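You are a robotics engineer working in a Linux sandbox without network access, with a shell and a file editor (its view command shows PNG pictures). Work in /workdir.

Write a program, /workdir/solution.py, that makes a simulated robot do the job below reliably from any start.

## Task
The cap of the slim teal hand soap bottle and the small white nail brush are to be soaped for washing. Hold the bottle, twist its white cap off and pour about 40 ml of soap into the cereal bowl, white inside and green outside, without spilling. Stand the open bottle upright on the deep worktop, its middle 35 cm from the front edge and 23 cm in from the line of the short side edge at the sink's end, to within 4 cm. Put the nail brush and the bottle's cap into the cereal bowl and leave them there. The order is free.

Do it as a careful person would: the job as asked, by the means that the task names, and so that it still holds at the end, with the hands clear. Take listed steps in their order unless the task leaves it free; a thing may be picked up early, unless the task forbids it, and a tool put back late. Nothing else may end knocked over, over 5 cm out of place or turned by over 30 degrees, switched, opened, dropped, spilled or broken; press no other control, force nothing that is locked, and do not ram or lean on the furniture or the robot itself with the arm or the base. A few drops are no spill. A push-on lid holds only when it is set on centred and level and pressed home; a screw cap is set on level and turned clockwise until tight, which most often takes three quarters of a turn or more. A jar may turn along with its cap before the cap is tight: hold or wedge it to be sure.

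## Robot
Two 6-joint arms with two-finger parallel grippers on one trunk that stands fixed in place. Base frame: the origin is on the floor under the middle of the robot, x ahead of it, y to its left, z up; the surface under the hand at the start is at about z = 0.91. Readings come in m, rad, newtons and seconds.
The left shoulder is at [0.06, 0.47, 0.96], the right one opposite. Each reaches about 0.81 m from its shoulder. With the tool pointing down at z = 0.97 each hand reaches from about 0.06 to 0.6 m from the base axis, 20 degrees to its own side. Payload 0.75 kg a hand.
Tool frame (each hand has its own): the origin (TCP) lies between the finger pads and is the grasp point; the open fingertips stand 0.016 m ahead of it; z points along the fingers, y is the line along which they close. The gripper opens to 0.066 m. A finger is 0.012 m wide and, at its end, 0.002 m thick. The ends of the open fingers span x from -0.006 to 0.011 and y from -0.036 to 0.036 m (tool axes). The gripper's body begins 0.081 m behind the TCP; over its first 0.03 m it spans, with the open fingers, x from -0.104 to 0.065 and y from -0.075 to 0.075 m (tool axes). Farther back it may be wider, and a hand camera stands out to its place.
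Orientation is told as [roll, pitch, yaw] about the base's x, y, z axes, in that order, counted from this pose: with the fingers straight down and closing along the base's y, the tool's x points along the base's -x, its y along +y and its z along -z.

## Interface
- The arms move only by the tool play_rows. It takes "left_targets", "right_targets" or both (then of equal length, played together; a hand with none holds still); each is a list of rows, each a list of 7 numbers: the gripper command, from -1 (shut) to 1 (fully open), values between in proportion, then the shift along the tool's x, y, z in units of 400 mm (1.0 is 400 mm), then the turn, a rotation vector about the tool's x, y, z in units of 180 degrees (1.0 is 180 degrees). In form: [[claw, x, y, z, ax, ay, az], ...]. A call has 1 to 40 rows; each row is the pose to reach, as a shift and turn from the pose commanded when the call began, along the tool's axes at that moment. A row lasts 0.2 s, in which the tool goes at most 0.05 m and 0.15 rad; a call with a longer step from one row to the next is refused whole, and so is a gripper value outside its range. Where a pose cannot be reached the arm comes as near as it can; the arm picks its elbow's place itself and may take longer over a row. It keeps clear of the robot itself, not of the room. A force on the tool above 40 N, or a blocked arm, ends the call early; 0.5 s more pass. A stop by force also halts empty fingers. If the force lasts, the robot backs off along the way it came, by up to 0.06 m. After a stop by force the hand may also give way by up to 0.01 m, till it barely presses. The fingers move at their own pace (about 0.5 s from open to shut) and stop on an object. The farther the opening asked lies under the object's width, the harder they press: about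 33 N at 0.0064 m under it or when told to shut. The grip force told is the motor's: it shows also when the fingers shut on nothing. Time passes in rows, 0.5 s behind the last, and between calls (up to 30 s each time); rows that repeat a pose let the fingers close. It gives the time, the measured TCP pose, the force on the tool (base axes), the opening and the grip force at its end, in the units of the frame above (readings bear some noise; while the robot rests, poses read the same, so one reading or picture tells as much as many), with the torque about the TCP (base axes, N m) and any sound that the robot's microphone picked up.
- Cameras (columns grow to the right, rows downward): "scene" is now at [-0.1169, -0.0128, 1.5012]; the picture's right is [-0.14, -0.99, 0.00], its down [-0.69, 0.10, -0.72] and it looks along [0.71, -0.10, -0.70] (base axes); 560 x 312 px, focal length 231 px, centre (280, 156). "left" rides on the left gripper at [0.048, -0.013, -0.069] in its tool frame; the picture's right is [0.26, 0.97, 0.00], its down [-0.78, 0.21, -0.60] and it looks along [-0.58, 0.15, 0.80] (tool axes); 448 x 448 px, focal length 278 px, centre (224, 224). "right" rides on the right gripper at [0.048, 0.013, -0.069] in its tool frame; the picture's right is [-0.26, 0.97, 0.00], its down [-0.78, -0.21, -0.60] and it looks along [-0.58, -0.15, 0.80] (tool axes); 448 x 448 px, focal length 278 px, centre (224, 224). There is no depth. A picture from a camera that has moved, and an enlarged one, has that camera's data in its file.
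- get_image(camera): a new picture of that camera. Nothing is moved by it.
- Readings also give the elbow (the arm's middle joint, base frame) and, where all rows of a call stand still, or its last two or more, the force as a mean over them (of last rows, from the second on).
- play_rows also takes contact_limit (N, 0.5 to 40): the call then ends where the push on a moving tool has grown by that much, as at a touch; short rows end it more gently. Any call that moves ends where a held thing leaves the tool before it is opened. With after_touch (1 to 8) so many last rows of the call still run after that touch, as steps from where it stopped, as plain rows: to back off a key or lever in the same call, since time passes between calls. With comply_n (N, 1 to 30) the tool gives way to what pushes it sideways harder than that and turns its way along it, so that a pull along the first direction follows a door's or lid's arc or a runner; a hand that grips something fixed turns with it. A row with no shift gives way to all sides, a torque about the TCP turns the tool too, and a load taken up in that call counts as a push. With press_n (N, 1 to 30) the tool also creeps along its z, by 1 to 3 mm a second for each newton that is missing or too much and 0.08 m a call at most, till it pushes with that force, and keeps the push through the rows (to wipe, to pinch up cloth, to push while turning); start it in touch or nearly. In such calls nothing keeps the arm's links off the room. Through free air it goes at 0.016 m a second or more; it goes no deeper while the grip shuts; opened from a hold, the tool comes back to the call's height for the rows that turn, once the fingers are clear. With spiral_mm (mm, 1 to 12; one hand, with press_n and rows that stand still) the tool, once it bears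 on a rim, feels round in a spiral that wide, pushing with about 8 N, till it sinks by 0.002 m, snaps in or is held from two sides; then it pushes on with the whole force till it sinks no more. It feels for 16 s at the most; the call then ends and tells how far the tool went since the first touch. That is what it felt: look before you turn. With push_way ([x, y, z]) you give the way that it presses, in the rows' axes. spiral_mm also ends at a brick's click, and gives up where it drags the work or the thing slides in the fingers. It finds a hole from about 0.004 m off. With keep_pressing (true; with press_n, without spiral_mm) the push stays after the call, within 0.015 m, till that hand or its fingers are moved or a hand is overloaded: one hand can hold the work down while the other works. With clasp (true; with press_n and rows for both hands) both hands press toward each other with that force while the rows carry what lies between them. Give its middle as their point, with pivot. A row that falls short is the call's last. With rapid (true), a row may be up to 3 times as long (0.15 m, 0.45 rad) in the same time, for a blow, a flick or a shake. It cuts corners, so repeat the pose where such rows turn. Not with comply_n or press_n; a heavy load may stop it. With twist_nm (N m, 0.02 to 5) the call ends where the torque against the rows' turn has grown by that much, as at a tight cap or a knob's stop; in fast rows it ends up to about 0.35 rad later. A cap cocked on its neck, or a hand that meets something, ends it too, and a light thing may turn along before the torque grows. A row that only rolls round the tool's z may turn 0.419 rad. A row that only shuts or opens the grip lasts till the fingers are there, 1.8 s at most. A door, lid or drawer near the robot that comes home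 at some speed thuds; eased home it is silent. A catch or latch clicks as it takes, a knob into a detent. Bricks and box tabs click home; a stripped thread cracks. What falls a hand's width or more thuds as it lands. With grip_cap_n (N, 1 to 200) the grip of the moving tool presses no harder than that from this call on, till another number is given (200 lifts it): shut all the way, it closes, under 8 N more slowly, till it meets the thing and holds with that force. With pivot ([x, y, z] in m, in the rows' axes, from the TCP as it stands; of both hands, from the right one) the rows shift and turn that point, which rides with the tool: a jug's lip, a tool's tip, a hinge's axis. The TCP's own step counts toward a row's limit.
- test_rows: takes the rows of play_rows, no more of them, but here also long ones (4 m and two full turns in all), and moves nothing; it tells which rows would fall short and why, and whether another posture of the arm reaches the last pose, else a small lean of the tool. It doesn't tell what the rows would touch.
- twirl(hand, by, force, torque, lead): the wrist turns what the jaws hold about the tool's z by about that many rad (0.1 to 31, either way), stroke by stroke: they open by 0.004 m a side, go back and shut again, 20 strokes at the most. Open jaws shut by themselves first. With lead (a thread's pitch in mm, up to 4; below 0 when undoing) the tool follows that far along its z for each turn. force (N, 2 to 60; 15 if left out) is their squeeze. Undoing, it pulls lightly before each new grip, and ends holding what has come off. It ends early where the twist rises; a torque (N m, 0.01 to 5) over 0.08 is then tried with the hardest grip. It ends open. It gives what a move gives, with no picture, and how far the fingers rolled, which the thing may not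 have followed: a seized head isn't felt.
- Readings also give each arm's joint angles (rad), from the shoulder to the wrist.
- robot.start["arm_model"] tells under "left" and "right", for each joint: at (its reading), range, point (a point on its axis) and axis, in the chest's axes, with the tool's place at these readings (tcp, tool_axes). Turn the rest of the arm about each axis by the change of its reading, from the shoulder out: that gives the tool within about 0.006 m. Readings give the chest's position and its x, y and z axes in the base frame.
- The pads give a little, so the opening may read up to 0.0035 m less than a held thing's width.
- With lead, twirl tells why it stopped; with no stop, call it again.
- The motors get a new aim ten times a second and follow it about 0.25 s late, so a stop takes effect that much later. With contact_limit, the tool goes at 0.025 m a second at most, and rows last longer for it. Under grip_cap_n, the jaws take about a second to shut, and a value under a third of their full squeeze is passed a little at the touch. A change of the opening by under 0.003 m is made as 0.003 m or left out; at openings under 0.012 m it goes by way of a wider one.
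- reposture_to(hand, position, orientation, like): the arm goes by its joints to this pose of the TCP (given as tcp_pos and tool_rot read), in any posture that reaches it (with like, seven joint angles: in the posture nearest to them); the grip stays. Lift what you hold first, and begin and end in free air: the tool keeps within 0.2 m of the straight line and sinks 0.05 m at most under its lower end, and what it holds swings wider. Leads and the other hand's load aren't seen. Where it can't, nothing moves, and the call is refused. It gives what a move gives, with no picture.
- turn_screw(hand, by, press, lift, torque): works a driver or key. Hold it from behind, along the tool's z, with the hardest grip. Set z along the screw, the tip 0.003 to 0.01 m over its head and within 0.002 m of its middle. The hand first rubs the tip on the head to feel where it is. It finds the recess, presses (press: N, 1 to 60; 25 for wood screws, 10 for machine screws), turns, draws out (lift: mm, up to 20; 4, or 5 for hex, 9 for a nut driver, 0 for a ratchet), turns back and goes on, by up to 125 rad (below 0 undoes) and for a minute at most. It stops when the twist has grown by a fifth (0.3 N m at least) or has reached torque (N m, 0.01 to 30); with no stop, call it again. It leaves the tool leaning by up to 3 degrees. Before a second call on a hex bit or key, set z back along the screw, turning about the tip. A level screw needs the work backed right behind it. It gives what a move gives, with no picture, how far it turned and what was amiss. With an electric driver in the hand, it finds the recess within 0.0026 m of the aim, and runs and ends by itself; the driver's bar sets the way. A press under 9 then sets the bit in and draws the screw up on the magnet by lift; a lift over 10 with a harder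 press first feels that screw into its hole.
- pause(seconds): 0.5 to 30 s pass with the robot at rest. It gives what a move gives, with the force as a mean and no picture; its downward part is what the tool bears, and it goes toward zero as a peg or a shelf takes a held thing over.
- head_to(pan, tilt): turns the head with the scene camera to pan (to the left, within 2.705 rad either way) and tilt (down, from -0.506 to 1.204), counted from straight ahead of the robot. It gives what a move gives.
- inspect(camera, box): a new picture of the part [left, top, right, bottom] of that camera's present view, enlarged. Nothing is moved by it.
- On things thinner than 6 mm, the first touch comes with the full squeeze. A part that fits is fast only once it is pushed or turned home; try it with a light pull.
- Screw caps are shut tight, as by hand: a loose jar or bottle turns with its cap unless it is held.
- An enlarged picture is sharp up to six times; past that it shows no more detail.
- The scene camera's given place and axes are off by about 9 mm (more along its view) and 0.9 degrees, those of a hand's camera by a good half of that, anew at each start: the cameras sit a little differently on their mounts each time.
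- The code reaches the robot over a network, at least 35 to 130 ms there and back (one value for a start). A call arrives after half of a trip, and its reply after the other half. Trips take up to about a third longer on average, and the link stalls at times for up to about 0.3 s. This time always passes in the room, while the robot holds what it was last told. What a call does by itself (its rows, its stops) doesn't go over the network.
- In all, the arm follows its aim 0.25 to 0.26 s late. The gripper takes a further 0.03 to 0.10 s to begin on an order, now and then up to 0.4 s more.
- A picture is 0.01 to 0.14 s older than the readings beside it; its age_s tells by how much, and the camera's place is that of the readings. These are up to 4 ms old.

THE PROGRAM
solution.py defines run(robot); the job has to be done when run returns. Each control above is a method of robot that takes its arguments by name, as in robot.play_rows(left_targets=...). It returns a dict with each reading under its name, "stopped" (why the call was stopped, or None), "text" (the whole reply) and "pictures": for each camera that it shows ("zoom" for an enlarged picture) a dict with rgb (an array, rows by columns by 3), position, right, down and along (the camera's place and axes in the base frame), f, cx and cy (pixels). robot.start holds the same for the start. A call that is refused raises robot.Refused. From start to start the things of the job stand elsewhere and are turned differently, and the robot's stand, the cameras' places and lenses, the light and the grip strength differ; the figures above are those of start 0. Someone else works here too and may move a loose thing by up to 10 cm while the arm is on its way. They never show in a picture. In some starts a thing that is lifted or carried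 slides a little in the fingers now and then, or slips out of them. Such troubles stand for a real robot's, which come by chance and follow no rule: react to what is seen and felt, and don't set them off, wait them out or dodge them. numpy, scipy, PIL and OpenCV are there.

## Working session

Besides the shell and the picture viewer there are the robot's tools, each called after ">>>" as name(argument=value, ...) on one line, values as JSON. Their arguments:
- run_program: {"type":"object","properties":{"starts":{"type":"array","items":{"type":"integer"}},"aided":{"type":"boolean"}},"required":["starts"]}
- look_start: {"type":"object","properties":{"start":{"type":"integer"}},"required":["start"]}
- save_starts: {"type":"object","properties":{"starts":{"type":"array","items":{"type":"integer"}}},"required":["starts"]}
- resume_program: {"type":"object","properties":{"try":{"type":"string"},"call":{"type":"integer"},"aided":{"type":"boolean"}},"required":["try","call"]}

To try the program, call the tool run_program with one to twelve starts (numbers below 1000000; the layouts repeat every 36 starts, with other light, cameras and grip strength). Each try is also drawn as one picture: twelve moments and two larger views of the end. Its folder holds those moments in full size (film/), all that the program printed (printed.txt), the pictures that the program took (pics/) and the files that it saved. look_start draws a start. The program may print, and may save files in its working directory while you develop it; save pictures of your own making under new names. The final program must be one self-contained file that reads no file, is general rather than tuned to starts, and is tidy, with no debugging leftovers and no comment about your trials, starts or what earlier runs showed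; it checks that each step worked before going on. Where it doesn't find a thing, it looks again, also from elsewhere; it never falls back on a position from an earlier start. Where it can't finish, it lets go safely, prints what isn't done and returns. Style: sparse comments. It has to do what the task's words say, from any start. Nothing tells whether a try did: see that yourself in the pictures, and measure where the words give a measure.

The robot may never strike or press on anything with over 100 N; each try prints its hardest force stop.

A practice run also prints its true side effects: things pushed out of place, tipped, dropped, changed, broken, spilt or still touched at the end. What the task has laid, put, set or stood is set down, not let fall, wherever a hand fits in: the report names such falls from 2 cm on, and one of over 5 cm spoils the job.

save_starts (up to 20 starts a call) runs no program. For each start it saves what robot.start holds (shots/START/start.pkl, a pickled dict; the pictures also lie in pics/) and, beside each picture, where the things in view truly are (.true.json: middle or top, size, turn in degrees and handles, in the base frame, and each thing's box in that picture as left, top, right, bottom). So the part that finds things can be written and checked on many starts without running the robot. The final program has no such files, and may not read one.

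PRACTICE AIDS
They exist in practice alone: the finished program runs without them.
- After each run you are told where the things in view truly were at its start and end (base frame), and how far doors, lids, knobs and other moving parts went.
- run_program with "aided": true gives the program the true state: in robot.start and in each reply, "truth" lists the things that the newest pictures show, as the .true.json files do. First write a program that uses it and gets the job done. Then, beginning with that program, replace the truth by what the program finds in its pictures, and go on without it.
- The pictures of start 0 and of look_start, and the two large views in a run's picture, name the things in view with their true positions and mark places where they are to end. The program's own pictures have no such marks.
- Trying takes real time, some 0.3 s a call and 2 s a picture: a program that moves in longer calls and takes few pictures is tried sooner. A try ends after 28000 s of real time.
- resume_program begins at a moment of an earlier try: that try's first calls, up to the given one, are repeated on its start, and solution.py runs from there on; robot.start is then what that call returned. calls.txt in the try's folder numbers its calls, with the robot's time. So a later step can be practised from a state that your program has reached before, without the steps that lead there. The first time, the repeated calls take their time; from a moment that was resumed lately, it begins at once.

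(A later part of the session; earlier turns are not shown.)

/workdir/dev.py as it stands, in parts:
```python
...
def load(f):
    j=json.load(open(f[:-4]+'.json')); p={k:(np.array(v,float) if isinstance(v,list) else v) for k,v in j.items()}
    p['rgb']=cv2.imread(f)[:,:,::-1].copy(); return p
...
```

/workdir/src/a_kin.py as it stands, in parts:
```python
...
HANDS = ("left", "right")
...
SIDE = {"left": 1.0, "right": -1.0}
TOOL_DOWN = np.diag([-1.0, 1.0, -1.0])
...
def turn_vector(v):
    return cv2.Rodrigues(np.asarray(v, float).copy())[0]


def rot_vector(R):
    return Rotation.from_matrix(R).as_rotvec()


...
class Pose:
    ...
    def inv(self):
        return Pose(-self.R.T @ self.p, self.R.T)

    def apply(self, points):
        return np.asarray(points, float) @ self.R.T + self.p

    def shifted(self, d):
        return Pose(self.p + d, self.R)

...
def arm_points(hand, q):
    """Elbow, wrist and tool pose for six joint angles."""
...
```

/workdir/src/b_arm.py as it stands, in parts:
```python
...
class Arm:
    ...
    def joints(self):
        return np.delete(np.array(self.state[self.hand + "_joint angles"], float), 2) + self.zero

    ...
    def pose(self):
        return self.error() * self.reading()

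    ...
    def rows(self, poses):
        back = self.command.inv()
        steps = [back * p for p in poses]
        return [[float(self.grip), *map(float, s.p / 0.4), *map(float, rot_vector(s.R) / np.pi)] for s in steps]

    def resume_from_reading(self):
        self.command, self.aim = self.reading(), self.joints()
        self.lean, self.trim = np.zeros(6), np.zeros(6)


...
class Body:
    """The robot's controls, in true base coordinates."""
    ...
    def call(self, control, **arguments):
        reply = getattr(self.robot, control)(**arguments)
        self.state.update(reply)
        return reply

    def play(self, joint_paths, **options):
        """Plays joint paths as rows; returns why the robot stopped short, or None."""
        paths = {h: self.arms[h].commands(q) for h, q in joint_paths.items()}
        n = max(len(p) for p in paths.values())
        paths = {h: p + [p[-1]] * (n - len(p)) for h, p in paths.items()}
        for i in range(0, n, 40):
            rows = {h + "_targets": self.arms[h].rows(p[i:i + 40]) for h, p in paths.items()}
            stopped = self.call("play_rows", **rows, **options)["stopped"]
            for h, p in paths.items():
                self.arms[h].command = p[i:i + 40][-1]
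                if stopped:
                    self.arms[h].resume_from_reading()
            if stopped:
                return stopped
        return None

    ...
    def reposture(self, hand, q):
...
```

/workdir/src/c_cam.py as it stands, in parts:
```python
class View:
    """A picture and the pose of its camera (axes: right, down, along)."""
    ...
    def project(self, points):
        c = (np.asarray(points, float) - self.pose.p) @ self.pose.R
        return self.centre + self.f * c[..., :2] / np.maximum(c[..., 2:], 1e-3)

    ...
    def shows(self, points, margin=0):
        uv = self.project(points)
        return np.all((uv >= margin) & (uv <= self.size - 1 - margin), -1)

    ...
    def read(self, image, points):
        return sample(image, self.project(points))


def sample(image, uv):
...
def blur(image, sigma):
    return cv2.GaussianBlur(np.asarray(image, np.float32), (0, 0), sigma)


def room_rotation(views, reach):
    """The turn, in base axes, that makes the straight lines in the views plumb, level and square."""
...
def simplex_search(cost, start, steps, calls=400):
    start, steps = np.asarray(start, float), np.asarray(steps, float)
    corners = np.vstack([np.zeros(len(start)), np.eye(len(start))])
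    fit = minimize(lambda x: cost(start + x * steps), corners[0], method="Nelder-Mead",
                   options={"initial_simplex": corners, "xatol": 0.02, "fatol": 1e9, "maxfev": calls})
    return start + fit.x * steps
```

```bash
cd /workdir && cat > e7.py <<'E'
def run(robot):
    B=Body(robot)
    def go(h,q,n=None):
        q=np.array(q); a=B.arms[h]
        s=B.play({h:np.linspace(a.aim,q,n or int(np.abs(q-a.aim).max()/0.09)+2)[1:]})
        print(s,np.round(a.joints()-q,3),B.state['text'][:300].replace('\n',' | '))
    h='right'
    A=np.array([0.3,-0.45,1.95,0.0,0.45,1.2]); C=[0.2,-0.3,2.2,-0.9,-0.6,0.8]
    for k,off in enumerate((0,0.01,0.03)):
        B.reposture(h,A); print('rep',np.round(B.arms[h].joints()-A,3))
        B.arms[h].zero=np.array([off,0,0,0,0,0])
        go(h,C)
    print([k for k in B.state if not k.startswith(('left','right'))])
E
cat src/a_kin.py src/b_arm.py src/c_cam.py e7.py > solution.py
```

```text
(no output)
```

>>> run_program(starts=[3], aided=true)

```text
start 3: the program ran to its end; ended at 16 s after 6 calls; force stops 0; side effects: none; picture: runs/013_start3/film.png
truly, at the start (base frame, m): hand soap bottle middle [0.529, -0.101, 0.991], turned 3.0 degrees; cereal bowl middle [0.408, -0.019, 0.944], turned 87.0 degrees; deep worktop top [0.64, 0.42, 0.91], turned -90.0 degrees; nail brush middle [0.546, 0.087, 0.929], turned 170.0 degrees; lid middle [0.529, -0.101, 1.068], turned 3.0 degrees; cucumber end middle [0.575, 0.235, 0.933], turned -90.0 degrees; carrot top middle [0.6, 0.19, 0.933], turned -90.0 degrees; scrubbing brush middle [0.37, 0.443, 0.952], turned -90.0 degrees
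truly, at the end (base frame, m): hand soap bottle middle [0.529, -0.101, 0.991], turned 3.0 degrees; cereal bowl middle [0.408, -0.019, 0.944], turned 87.0 degrees; deep worktop top [0.64, 0.42, 0.91], turned -90.0 degrees; nail brush middle [0.546, 0.087, 0.929], turned 170.0 degrees; lid middle [0.529, -0.101, 1.068], turned 3.0 degrees; cucumber end middle [0.575, 0.235, 0.933], turned -90.0 degrees; carrot top middle [0.6, 0.19, 0.933], turned -90.0 degrees; scrubbing brush middle [0.37, 0.443, 0.952], turned -90.0 degrees; kettle lid middle [0.849, -0.065, 1.125], turned to -0.0 degrees (shut 0.0, open 82.0)
truly, parts that move: kettle lid turns from 0 (shut) to 82 (open) degrees: -0 at the start, -0 to -0 on the way, -0 at the end
rep [-0.003  0.007 -0.004  0.007  0.004 -0.004]
None [ 0.004  0.002 -0.003  0.001  0.01  -0.001] time_s: 5.6 | left_tcp_pos: [0.2696, 0.1077, 1.1821] | left_tool_rot: [0.009, 0.007, -0.002] | left_contact_force: [5.2, -10.1, 10.3] | left_moment: [0.28, 0.06, -0.01] | left_width: 0.066 | left_grip_force: 0.1 | left_joint angles: [1.045, 0.408, 0.0, 0.559, 0.003, 2.185, 1.044] | left_elbow: [0.1469, 0.3201, 1.21
rep [ 0.     0.003  0.001  0.014 -0.001 -0.01 ]
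None [-0.005  0.003 -0.003 -0.009 -0.002  0.008] time_s: 10.6 | left_tcp_pos: [0.2696, 0.1078, 1.1821] | left_tool_rot: [0.009, 0.007, -0.002] | left_contact_force: [4.2, -6.3, 6.5] | left_moment: [0.21, 0.11, 0.02] | left_width: 0.066 | left_grip_force: 0.0 | left_joint angles: [1.045, 0.408, 0.0, 0.56, 0.003, 2.185, 1.044] | left_elbow: [0.1469, 0.3201, 1.2122]
rep [ 0.005  0.005  0.001 -0.014 -0.003  0.015]
None [-0.001  0.007 -0.004 -0.001  0.003 -0.002] time_s: 15.5 | left_tcp_pos: [0.2695, 0.1078, 1.1821] | left_tool_rot: [0.009, 0.007, -0.002] | left_contact_force: [3.6, -5.1, 3.5] | left_moment: [0.17, 0.04, 0.06] | left_width: 0.066 | left_grip_force: 0.0 | left_joint angles: [1.045, 0.407, 0.0, 0.56, 0.003, 2.185, 1.044] | left_elbow: [0.1469, 0.3201, 1.2122]
['stopped', 'text', 'time_s', 'chest position', 'chest axes', 'head pan, tilt', 'truth', 'pictures', 'arm_model']
```

```bash
cd /workdir && cat > e7.py <<'E'
def run(robot):
    B=Body(robot)
    h='right'; a=B.arms[h]
    A=np.array([0.3,-0.45,1.95,0.0,0.45,1.2]); C=np.array([0.2,-0.3,2.2,-0.9,-0.6,0.8])
    for k,off in enumerate((0.003,0.01,0.03)):
        B.reposture(h,A)
        poses=[arm_points(h,q)[2].shifted([0,-off,0]) for q in np.linspace(A,C,20)[1:]]
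        t=B.state['time_s']
        r=B.call('play_rows',right_targets=a.rows(poses))
        print(off,round(r['time_s']-t,1),np.round(a.joints()-C,3),r['stopped'],[l for l in r['text'].split('\n') if not l.startswith(('left_','right_','chest','head','time'))],[k for k in r if not k.startswith(('left','right'))])
        a.resume_from_reading()
E
cat src/a_kin.py src/b_arm.py src/c_cam.py e7.py > solution.py
```

```text
(no output)
```

>>> run_program(starts=[14])

```text
start 14: the program ran to its end; ended at 15 s after 6 calls; force stops 0; side effects: none; picture: runs/014_start14/film.png
truly, at the start (base frame, m): hand soap bottle middle [0.563, 0.072, 0.991], turned 7.0 degrees; cereal bowl middle [0.372, -0.108, 0.944], turned -83.0 degrees; deep worktop top [0.69, 0.47, 0.91], turned -90.0 degrees; nail brush middle [0.615, 0.127, 0.929], turned 173.0 degrees; lid middle [0.563, 0.072, 1.068], turned 7.0 degrees
truly, at the end (base frame, m): hand soap bottle middle [0.563, 0.072, 0.991], turned 7.0 degrees; cereal bowl middle [0.372, -0.108, 0.944], turned -83.0 degrees; deep worktop top [0.69, 0.47, 0.91], turned -90.0 degrees; nail brush middle [0.615, 0.127, 0.929], turned 173.0 degrees; lid middle [0.563, 0.072, 1.068], turned 7.0 degrees
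0.003 2.3 [ 0.053 -0.091 -0.144  0.724  0.623  0.036] None ["right hand out of reach, approached as far as the arm can: row 9 (row 9: the arm can't take that pose from this posture; short by 0.003 m and 0.07 rad)", "right joints allow a turn about the tool's z of: [4.014, -5.061]"] ['stopped', 'text', 'time_s', 'chest position', 'chest axes', 'head pan, tilt', 'pictures']
0.01 2.4 [ 0.034 -0.098 -0.142  1.118  0.631 -0.362] None ["right hand out of reach, approached as far as the arm can: row 9 (row 9: the arm can't take that pose from this posture; short by 0.003 m and 0.087 rad)", "right joints allow a turn about the tool's z of: [3.84, -3.316]"] ['stopped', 'text', 'time_s', 'chest position', 'chest axes', 'head pan, tilt', 'pictures']
0.03 4.4 [-0.114 -0.014  0.011  3.022  1.281 -3.029] None ["right joints allow a turn about the tool's z of: [5.236, -0.698]"] ['stopped', 'text', 'time_s', 'chest position', 'chest axes', 'head pan, tilt', 'pictures']
```

```bash
cd /workdir && cat > t9.py <<'E'
import pickle,glob
exec(open('src/a_kin.py').read());exec(open('src/c_cam.py').read())
np.set_printoptions(suppress=True,linewidth=170,precision=2)
D=pickle.load(open('runs/012_start0/log.pkl','rb'))
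ims=[np.array(p['rgb'])[:,:,::-1] for q,p in D['hull'][:12]]
cv2.imwrite('v/a.png',np.vstack([np.hstack(ims[i:i+3]) for i in range(0,12,3)]))
D=pickle.load(open('runs/012_start21/log.pkl','rb'))
ims=[[cv2.resize(np.array(c[2]['rgb'])[:,:,::-1],None,fx=.7,fy=.7,interpolation=cv2.INTER_AREA) for c in D['cal'][:10] if c[0]==h] for h in HANDS]
cv2.imwrite('v/b.png',np.vstack([np.hstack(i) for i in ims]))
E
python3 t9.py
```

```text
(no output)
```

View /workdir/v/a.png

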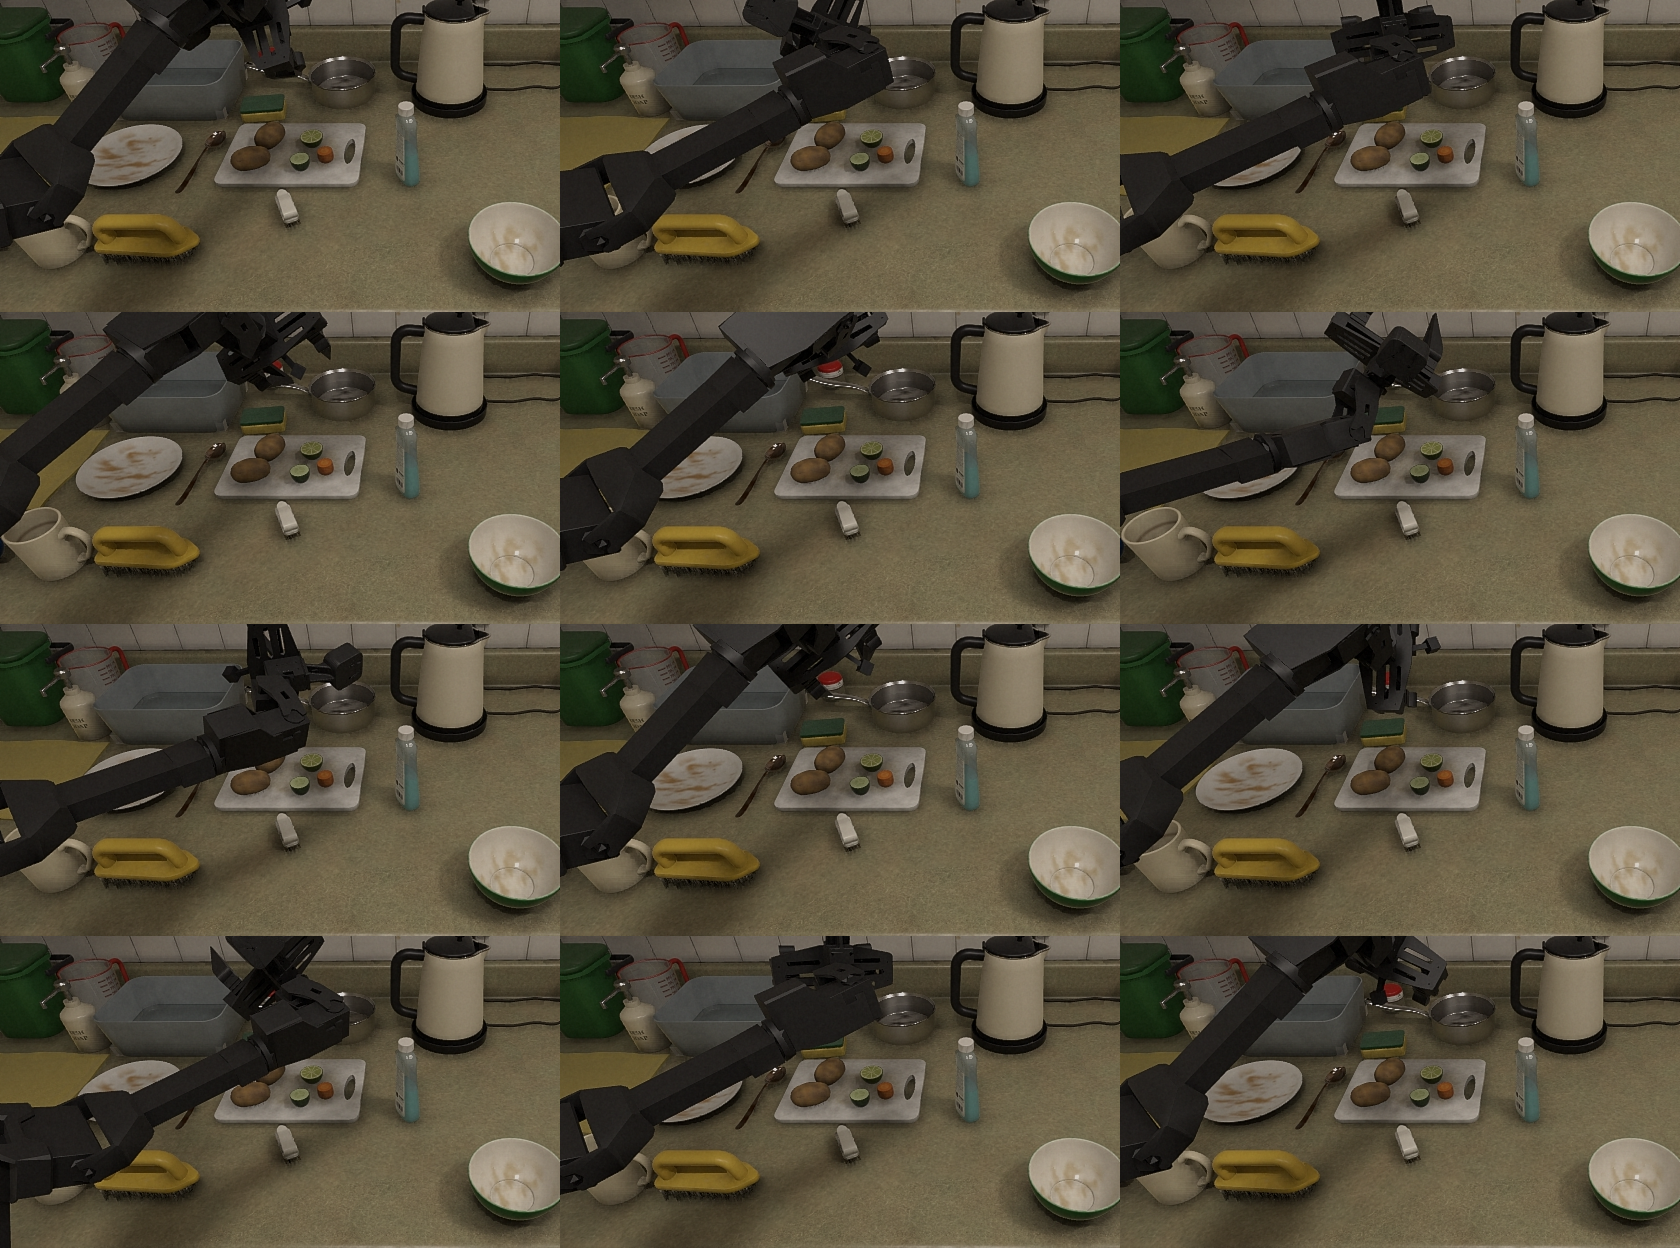

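View /workdir/v/b.png

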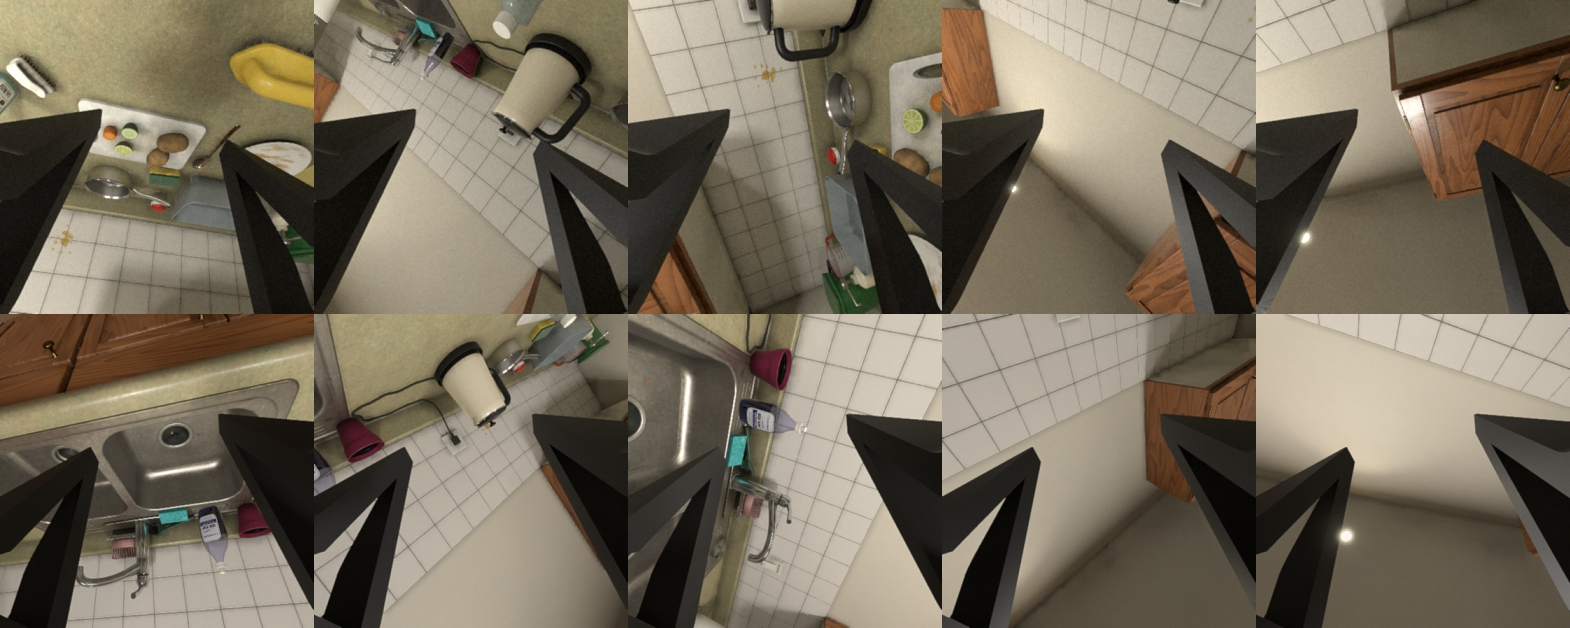

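```bash
cd /workdir && cat > t9.py <<'E'
import pickle,glob
exec(open('src/a_kin.py').read());exec(open('src/c_cam.py').read())
np.set_printoptions(suppress=True,linewidth=170,precision=3)
D=pickle.load(open('runs/012_start0/log.pkl','rb'))
C=room_rotation([View(D['scene']),View(D['wide'])],0.04)
obs=[]
for h,q,pic,tr in D['cal']:
    if h=='left':
        v=View(pic); R=room_rotation([v],0.13)
        if R is not None: obs.append((q,R,v))
def f(x):
    out=[]
    for q,C,v in obs:
        E=arm_points('left',q+x[:6])[2].R@arm_points('left',q)[2].R.T
        out+=list(rot_vector(E@v.pose.R@turn_vector(x[6:])@v.pose.R.T@C.T)/0.004)
    return np.r_[out,x[:6]/0.05,x[6:]/0.01]
zero=least_squares(f,np.zeros(9),loss='soft_l1').x[:6]; print(np.degrees(zero))
Vs=[];Ms=[];Q=[]
for q,p in D['hull']:
    v=View(p); v.pose=Pose(v.pose.p,C@v.pose.R); Vs.append(v); Q.append(q+zero)
bg=np.percentile([v.rgb for v in Vs],85,axis=0)
for v in Vs:
    r=blur(v.rgb,0.7); sat=r.max(2)-r.min(2)
    free=((sat>11)&(np.abs(r/ (bg+5)-1).max(2)<0.55))|(r.min(2)>85)
    Ms.append(ndimage.binary_opening(free,iterations=1).astype(np.float32))
def frame(q,kind):
    e,w,P=arm_points('left',q)
    if kind=='tool': return P
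    q2=q.copy(); q2[4:]=0; return Pose(w,arm_points('left',q2)[2].R)
def carve(G,kind,d):
    c=np.zeros(len(G))
    for v,m,q in zip(Vs,Ms,Q):
        P=frame(q,kind).apply(G)-d; uv=v.project(P); ok=v.shows(P,1)
        c+=np.where(ok,sample(m,uv),0)
    return c
g=lambda s,zr:np.stack(np.meshgrid(np.arange(-.13,.13,s),np.arange(-.1,.1,s),np.arange(*zr,s),indexing='ij'),-1)
G=g(0.008,(-.23,.03)).reshape(-1,3)
d=simplex_search(lambda d:-np.exp(-carve(G,'tool',d)).sum(),np.zeros(3),[0.008]*3,60); print(d)
out=[]
for kind,zr in(('tool',(-.23,.03)),('fore',(-.2,.06))):
    G=g(0.003,zr); c=carve(G.reshape(-1,3),kind,d).reshape(G.shape[:3]); H=c<1.2
    lab,n=ndimage.label(H); H=lab==np.argmax(np.bincount(lab[lab>0]))
    row=[]
    for ax,(r0,name) in zip((1,0),((-.13,'x'),(-.1,'y'))):
        im=np.clip(H.sum(ax)*8+H.any(ax)*60,0,255).astype(np.uint8); im=cv2.cvtColor(cv2.resize(im,None,fx=7,fy=7,interpolation=0),8)
        for t in np.arange(-.12,.121,.02):
            y=int((t-r0)/.003*7+3); cv2.line(im,(0,y),(700,y),(0,120,0)); cv2.putText(im,'%s%.2f'%(name,t),(0,y),0,.4,(0,255,255))
        for t in np.arange(-.22,.06,.02):
            x=int((t-zr[0])/.003*7+3); cv2.line(im,(x,0),(x,700),(0,120,0)); cv2.putText(im,'%.2f'%t,(x-15,10),0,.35,(0,255,255))
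        row.append(im[:,:600])
    out.append(np.vstack(row))
cv2.imwrite('v/a.png',np.hstack(out))
E
time python3 t9.py
```

```text
[-1.095  0.024  0.024  2.735  1.528  2.264]
[-0.508 -0.165  0.237]
real	0m11.527s
user	0m14.682s
sys	0m0.829s
```

View /workdir/v/a.png

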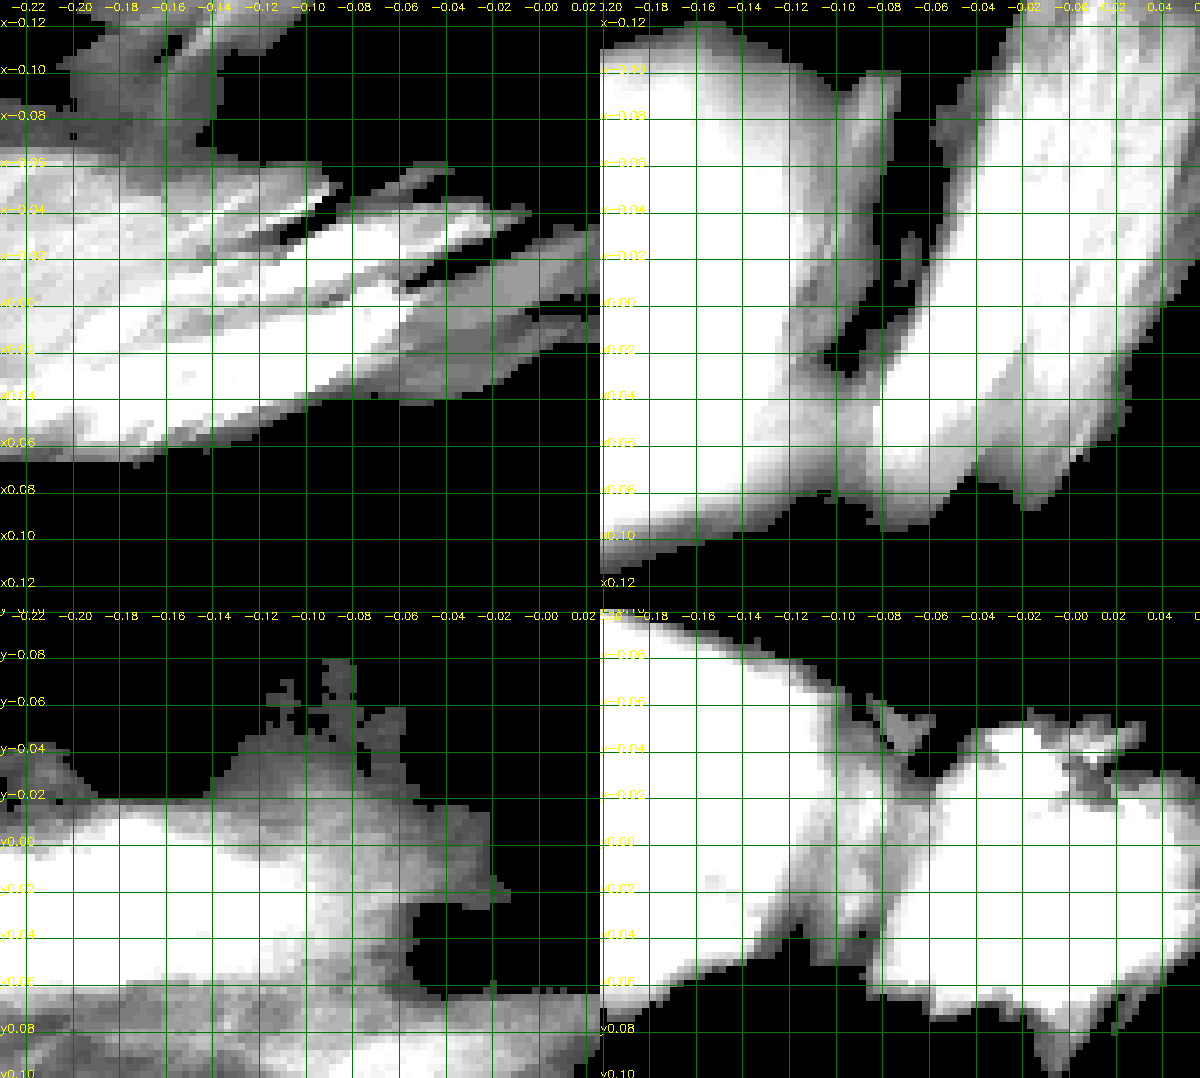

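```bash
cd /workdir && sed -i 's/^d=simplex_search.*/d=simplex_search(lambda d:-np.exp(-carve(G,"tool",d)).sum()+1e4*max(0,np.linalg.norm(d)-0.012)*100,np.zeros(3),[0.005]*3,60); print(d)/' t9.py && python3 t9.py
```

```text
[-1.095  0.024  0.024  2.735  1.528  2.264]
[-0.01  -0.003  0.004]
```

View /workdir/v/a.png

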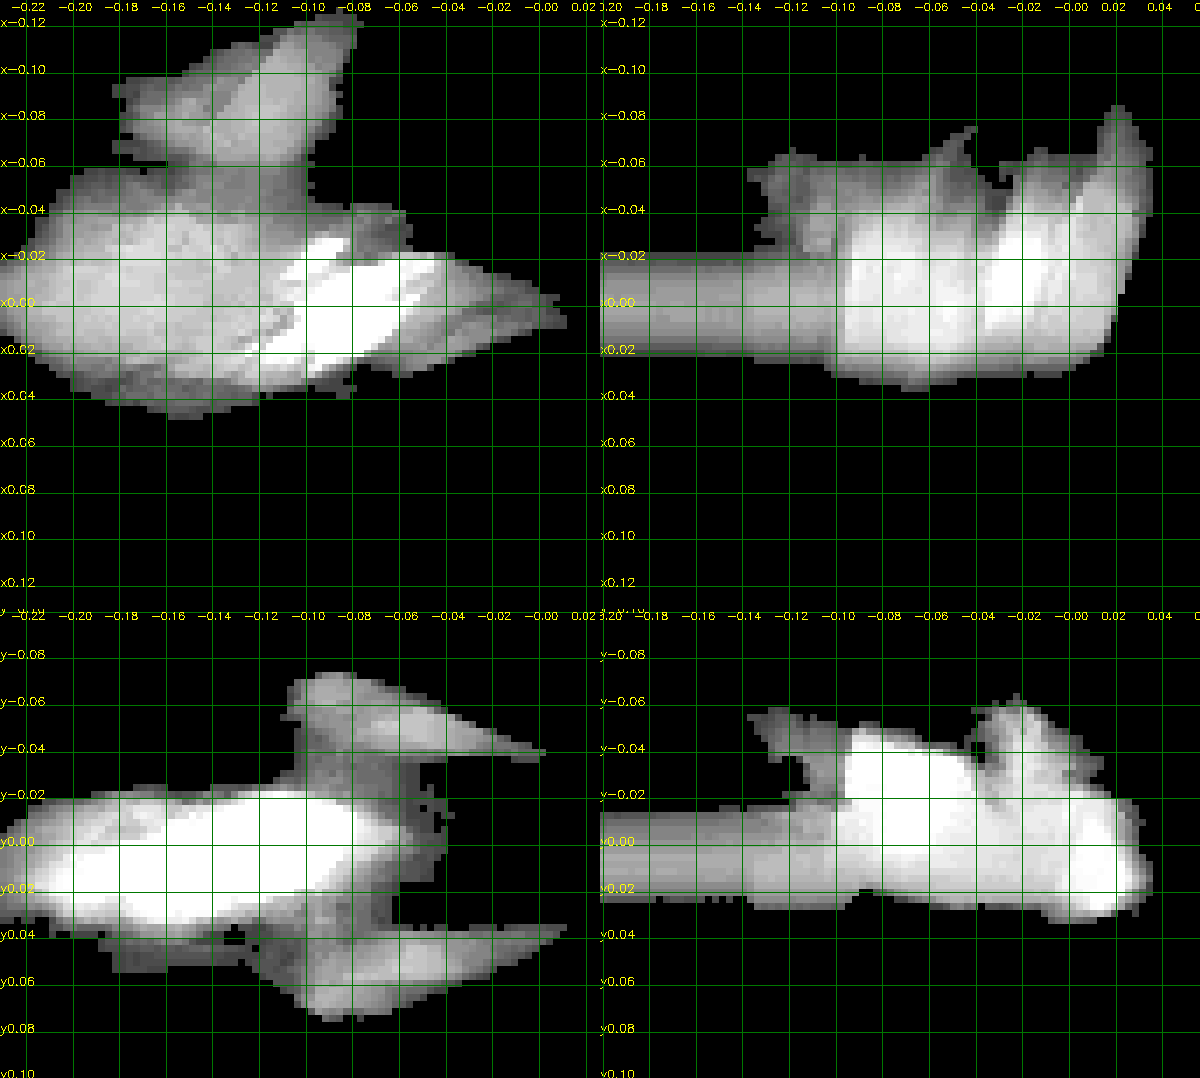

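```bash
cd /workdir && cat > t10.py <<'E'
import pickle,glob
exec(open('src/a_kin.py').read());exec(open('src/c_cam.py').read())
D=pickle.load(open('runs/012_start26/log.pkl','rb'))
rows=[]
for h in HANDS:
    m=np.max([np.array(c[2]['rgb']).mean(2) for c in D['cal'] if c[0]==h],0)
    im=cv2.cvtColor(cv2.resize(np.clip(m[100:340]*1.5,0,255).astype(np.uint8),None,fx=3.5,fy=3.5,interpolation=cv2.INTER_CUBIC),8)
    for u in range(0,448,20): cv2.line(im,(int((u+.5)*3.5),0),(int((u+.5)*3.5),900),(0,150,0)); cv2.putText(im,str(u),(int(u*3.5),12),0,.45,(0,0,255))
    for v in range(100,340,20): cv2.line(im,(0,int((v-99.5)*3.5)),(1600,int((v-99.5)*3.5)),(0,150,0)); cv2.putText(im,str(v),(0,int((v-100)*3.5)),0,.45,(0,0,255))
    rows.append(im)
    c=[c for c in D['cal'] if c[0]==h][0]; v=View(c[2]); T=arm_points(h,c[1])[2].inv()*v.pose; print(T.p,T.R.T)
cv2.imwrite('v/a.png',np.vstack(rows))
E
python3 t10.py
```

```text
[ 0.0478517  -0.01177496 -0.06868903] [[ 0.25716059  0.96636715  0.00171884]
 [-0.77381446  0.20698505 -0.59863876]
 [-0.57886061  0.15261623  0.80101728]]
[ 0.04698836  0.01333913 -0.06907222] [[-0.25717045  0.96636538  0.00114284]
 [-0.77412736 -0.20530365 -0.5988132 ]
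 [-0.57843771 -0.15488176  0.80088791]]
```

View /workdir/v/a.png

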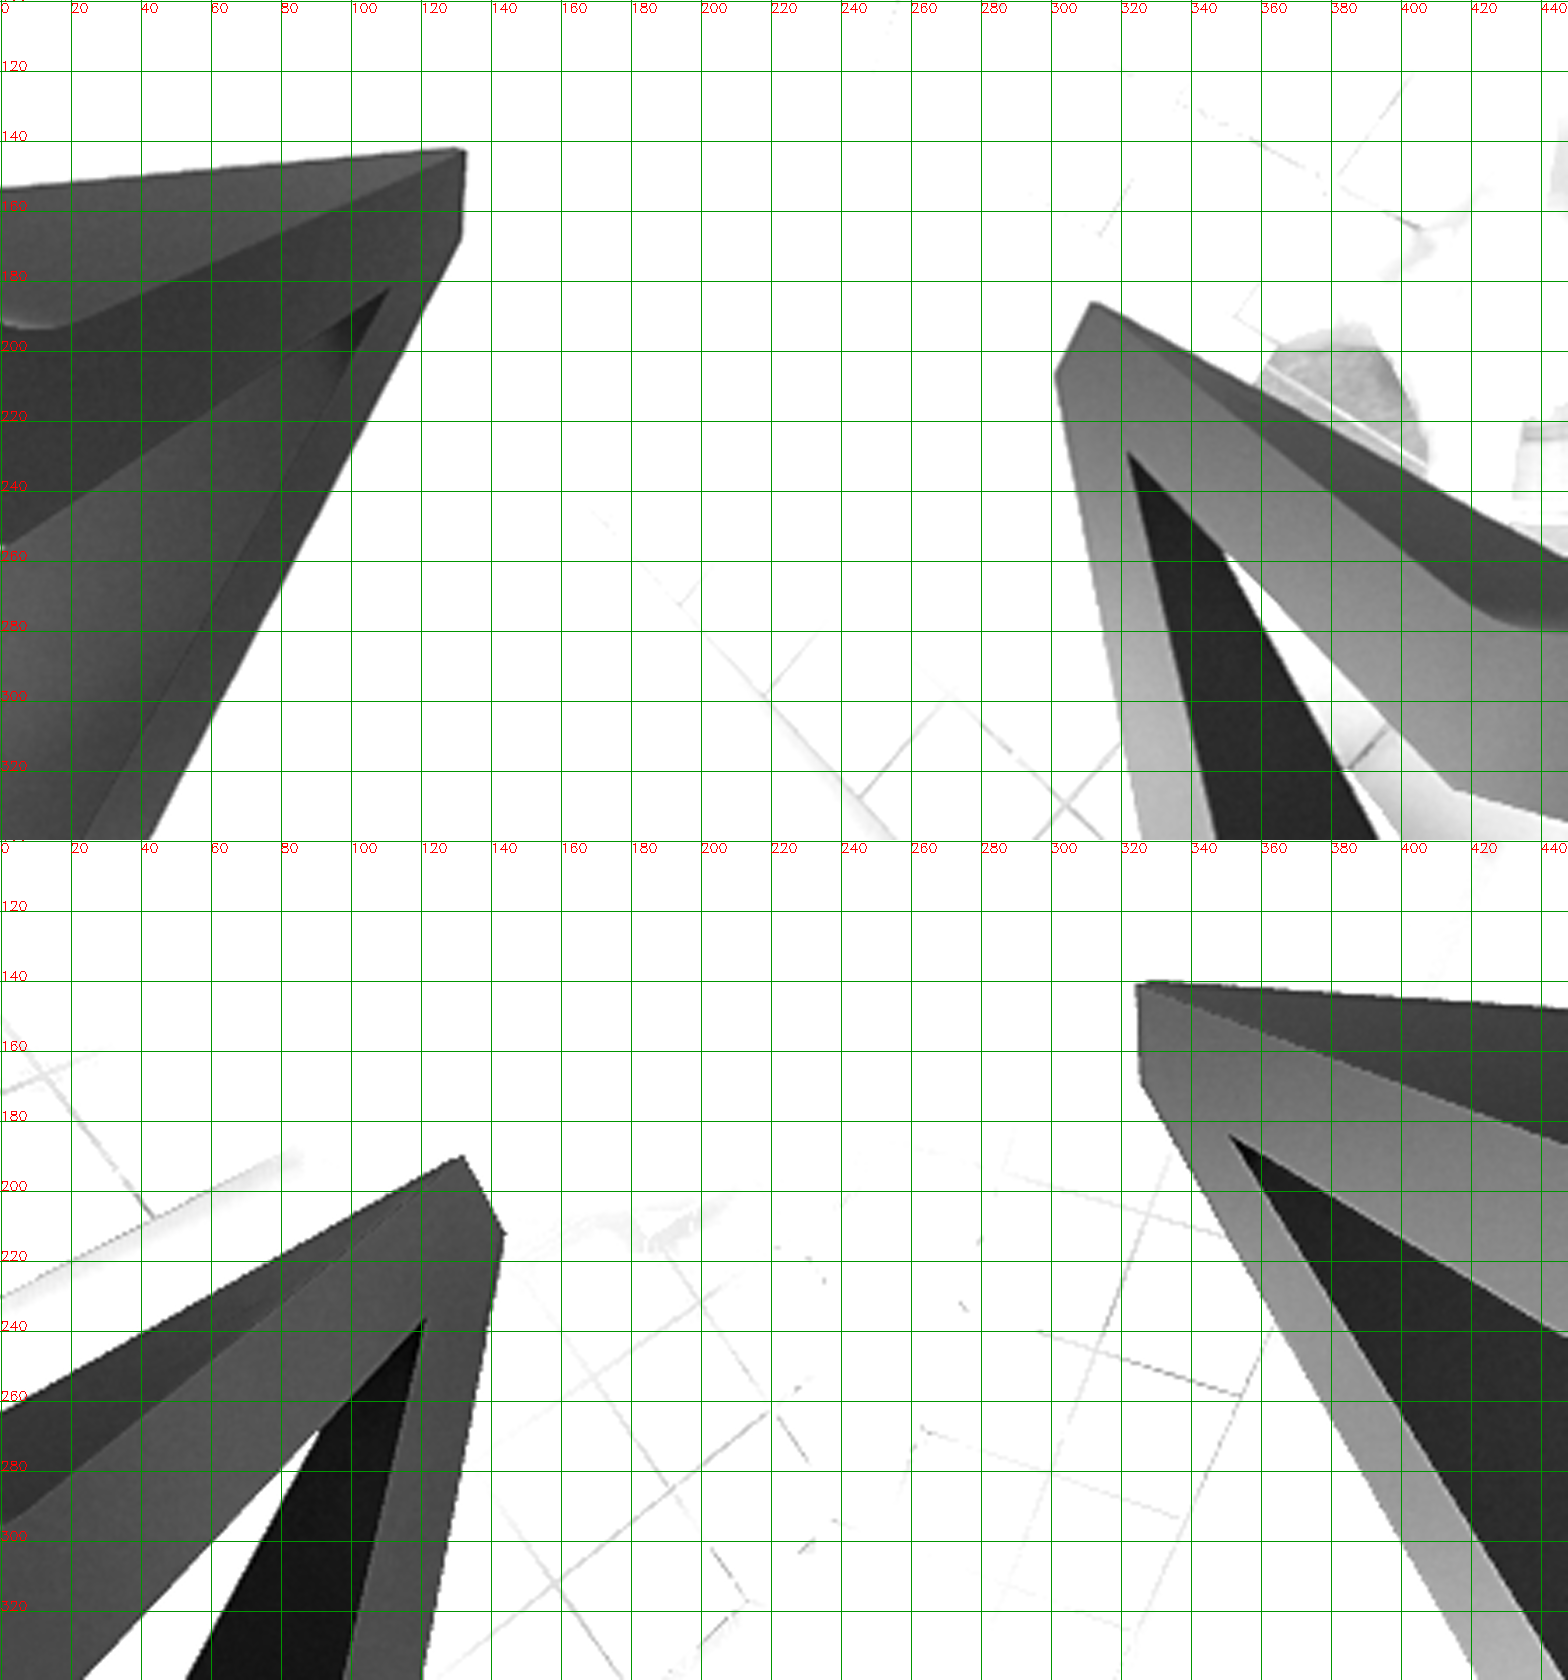

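```bash
cd /workdir && cat > t10.py <<'E'
import pickle,glob
exec(open('src/a_kin.py').read());exec(open('src/c_cam.py').read())
np.set_printoptions(suppress=True,linewidth=170,precision=2)
def spread(line,n):
    step=np.diff(line,axis=0); length=np.linalg.norm(step,axis=1)+1e-9; run=np.r_[0,np.cumsum(length)]
    at=(np.arange(n)+.5)*run[-1]/n; k=np.searchsorted(run,at)-1; along=step[k]/length[k,None]
    return line[k]+along*(at-run[k])[:,None], np.stack([along[:,1],-along[:,0]],1)
def reading(st,h):
    return Pose(st[h+'_tcp_pos'],Rotation.from_euler('xyz',st[h+'_tool_rot']).as_matrix()@TOOL_DOWN)
data=[]
for s in range(36):
    st=pickle.load(open(f'shots/{s}/start.pkl','rb'))
    for h in HANDS:
        v=View(st['pictures'][h]); v.pose=reading(st,h).inv()*v.pose
        if s==0: print(h,v.pose.p*1000,v.pose.R.T.round(4).tolist()); 
        data.append((h,v,np.log(v.rgb.mean(2)+15)))
nom={h:[d[1].pose for d in data if d[0]==h] for h in HANDS}
print([np.std([p.p for p in nom[h]],0)*1000 for h in HANDS])
multi=[]
for r in sorted(glob.glob('runs/012_*')):
    D=pickle.load(open(r+'/log.pkl','rb'))
    for h in HANDS:
        vs=[View(c[2]) for c in D['cal'] if c[0]==h]; vs[0].pose=nom[h][0]
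        multi.append((h,vs[0],np.mean([np.log(v.rgb.mean(2)+15) for v in vs],0)))
def lines(m):
    x1,x0,z,k1,k0,my=m
    return [np.array([[x1+.022*k1,s*(.0345+.022*my),z-.022],[x1,s*.0345,z],[x1,s*.033,z],[x0,s*.033,z],[x0-.022*k0,s*.033,z-.022]])[::-s] for s in(-1,1)]
def score(v,im,m,d,r):
    t=0
    for L in lines(m):
        uv,n=spread(v.project(L-d),40); t+=(sample(im,uv+r*n)-sample(im,uv-r*n)).mean()
    return t
def fit(v,im,m):
    b=blur(im,2.5); g=np.arange(-.009,.0091,.0015)
    d=max((v.pose.R@np.array([a,c,e]) for a in g for c in g for e in(-.005,0,.005)),key=lambda d:score(v,b,m,d,3))
    d=simplex_search(lambda d:-score(v,b,m,d,3),d,[.002]*3); b=blur(im,0.8)
    d=simplex_search(lambda d:-score(v,b,m,d,1.2),d,[.001]*3); return d,score(v,b,m,d,1.2)
m=np.array([.0085,-.0035,.016,.3,.3,.35])
for it in range(3):
    ds=[fit(v,im,m)[0] for h,v,im in multi]; bl=[blur(im,1.5 if it<2 else .8) for h,v,im in multi]
    def c(x): return -sum(score(v,b,np.r_[m[0],x[0],m[2],x[1:]],d,1.5) for (h,v,im),b,d in zip(multi,bl,ds))
    x=simplex_search(c,np.r_[m[1],m[3:]],[.001,.05,.05,.05]); m=np.r_[m[0],x[0],m[2],x[1:]]; print(m.round(4).tolist(),-c(x)/len(multi))
for h,v,im in multi: d,s=fit(v,im,m); print(h,d*1000,round(s,2))
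R=[(h,*fit(v,im,m)) for h,v,im in data]
for h in HANDS:
    d=np.array([r[1] for r in R if r[0]==h and r[2]>0.7])*1000; print(h,len(d),d.mean(0),np.median(d,0),d.std(0))
E
time python3 t10.py
```

```text
left [ 47.6  -12.53 -68.75] [[0.2548, 0.967, 0.0004], [-0.775, 0.2045, -0.598], [-0.5783, 0.152, 0.8015]]
right [ 47.31  13.11 -68.99] [[-0.2575, 0.9663, 0.0001], [-0.7756, -0.2067, -0.5965], [-0.5763, -0.1537, 0.8026]]
[array([0.8 , 0.43, 0.87]), array([0.79, 0.51, 0.7 ])]
[0.0085, -0.0048, 0.016, 0.259, 0.1894, 0.4398] 0.78220755
[0.0085, -0.005, 0.016, 0.2026, 0.1679, 0.5756] 0.84411186
[0.0085, -0.0049, 0.016, 0.1912, 0.1702, 0.5863] 1.1229644
left [2.42 0.6  4.14] 0.96
right [-1.67 -4.37  8.01] 1.18
left [-1.35  2.77  3.85] 1.03
right [-1.66  1.53  8.26] 0.96
left [ 5.45 -6.   -2.67] 0.89
right [-1.2   2.67  2.06] 1.03
left [ 1.76 -3.94  4.04] 1.05
right [ 0.59  1.03 -1.42] 0.7
left [-0.22  0.87  0.12] 1.04
right [-2.38 -3.3   7.1 ] 1.1
left [  2.92  13.38 -20.73] 0.87
right [-5.29 -1.45 11.93] 1.0
left 32 [-0.41 -0.67  5.59] [ 0.07 -0.37  5.63] [4.11 2.52 4.41]
right 36 [-2.34 -0.12  7.17] [-2.21 -0.14  7.55] [4.18 3.2  5.75]
real	0m13.540s
user	0m13.194s
sys	0m0.364s
```

```bash
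cd /workdir && python3 - <<'E'
s=open('t10.py').read()
s=s.replace("data.append((h,v,np.log(v.rgb.mean(2)+15)))","data.append((h,v,ev(v)))").replace("np.mean([np.log(v.rgb.mean(2)+15) for v in vs],0)","np.mean([ev(v) for v in vs],0)")
s=s.replace("data=[]","def ev(v):\n    g=v.rgb.mean(2); return np.clip(g/np.percentile(g,80),0.2,0.7)*2\ndata=[]")
s=s.replace("x1,x0,z,k1,k0,my=m","x1,x0,y,k1,k0,my=m; z=.016").replace(".0345","(y+.0015)").replace(".033","y")
s=s[:s.index("m=np.array([.0085")]+'''
for h in HANDS:
    N=Pose([.0475,-.013*SIDE[h],-.069],nom[h][0].R)
    for d in data+multi:
        if d[0]==h: d[1].pose=N
m=np.array([.0115,-.003,.0355,.19,.17,.58])
for it in range(3):
    R=[(h,*fit(v,im,m)) for h,v,im in data]
    d=np.array([r[1] for r in R if r[2]>0.45]); print(len(d),d.mean(0)*1000,np.median(d,0)*1000,d.std(0)*1000); mean=d.mean(0)*[1,0,1]
    ds=[fit(v,im,m)[0]-mean for h,v,im in multi]; bl=[blur(im,1.0) for h,v,im in multi]
    for bl,r in (([blur(im,3.0) for h,v,im in multi],3),(bl,1.2)):
        def c(x): return -sum(score(v,b,x,d,r) for (h,v,im),b,d in zip(multi,bl,ds))
        m=simplex_search(c,m,[.001,.001,.001,.05,.05,.05])
    print(m.round(4).tolist(),-c(m)/len(multi))
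ims=[]
for h,v,im in multi:
    d,s=fit(v,im,m); print(h,d*1000,round(s,2))
    o=cv2.cvtColor(cv2.resize((im[100:300,60:400]*150).astype(np.uint8),None,fx=1.6,fy=1.6),8)
    for L in lines(m): cv2.polylines(o,[(((v.project(L-d)-[60,100]+.5)*1.6-.5)*8).astype(np.int32)],False,(0,0,255),1,16,3)
    ims.append(o)
cv2.imwrite('v/a.png',np.vstack([np.hstack(ims[i:i+3]) for i in range(0,12,3)]))
'''
open('t10.py','w').write(s)
E
time python3 t10.py
```

```text
left [ 47.6  -12.53 -68.75] [[0.2548, 0.967, 0.0004], [-0.775, 0.2045, -0.598], [-0.5783, 0.152, 0.8015]]
right [ 47.31  13.11 -68.99] [[-0.2575, 0.9663, 0.0001], [-0.7756, -0.2067, -0.5965], [-0.5763, -0.1537, 0.8026]]
[array([0.8 , 0.43, 0.87]), array([0.79, 0.51, 0.7 ])]
72 [ 4.13 -0.65  1.4 ] [ 4.21 -0.49  0.88] [4.55 3.11 5.74]
[0.0079, -0.0029, 0.0333, 0.1556, 0.0363, 0.5959] 0.7958212
72 [ 0.54 -0.61 -1.46] [ 0.52 -0.45 -2.7 ] [4.41 2.92 5.59]
[0.008, -0.0021, 0.0329, 0.1439, 0.2086, 0.632] 0.8733279
72 [-0.12 -0.64  0.23] [-0.13 -0.44 -0.2 ] [4.36 2.88 5.55]
[0.008, -0.0017, 0.0329, 0.1432, 0.1994, 0.6314] 0.9269173
left [ 4.19  0.76 -2.89] 1.08
right [-0.3  -3.95  0.73] 1.08
left [ 0.39  2.82 -3.54] 1.07
right [-0.17  2.09  0.83] 0.86
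left [ 4.96 -5.89 -3.29] 1.0
right [ 0.04  3.34 -4.96] 1.0
left [ 3.74 -4.   -3.05] 1.04
right [ 0.47  0.32 -4.06] 1.0
left [ 1.52  1.05 -6.82] 1.04
right [-1.15 -2.84  0.13] 1.09
left [-9.1   4.84  7.93] 0.95
right [-4.04 -1.03  4.6 ] 0.97
real	0m28.093s
user	0m27.921s
sys	0m0.252s
```

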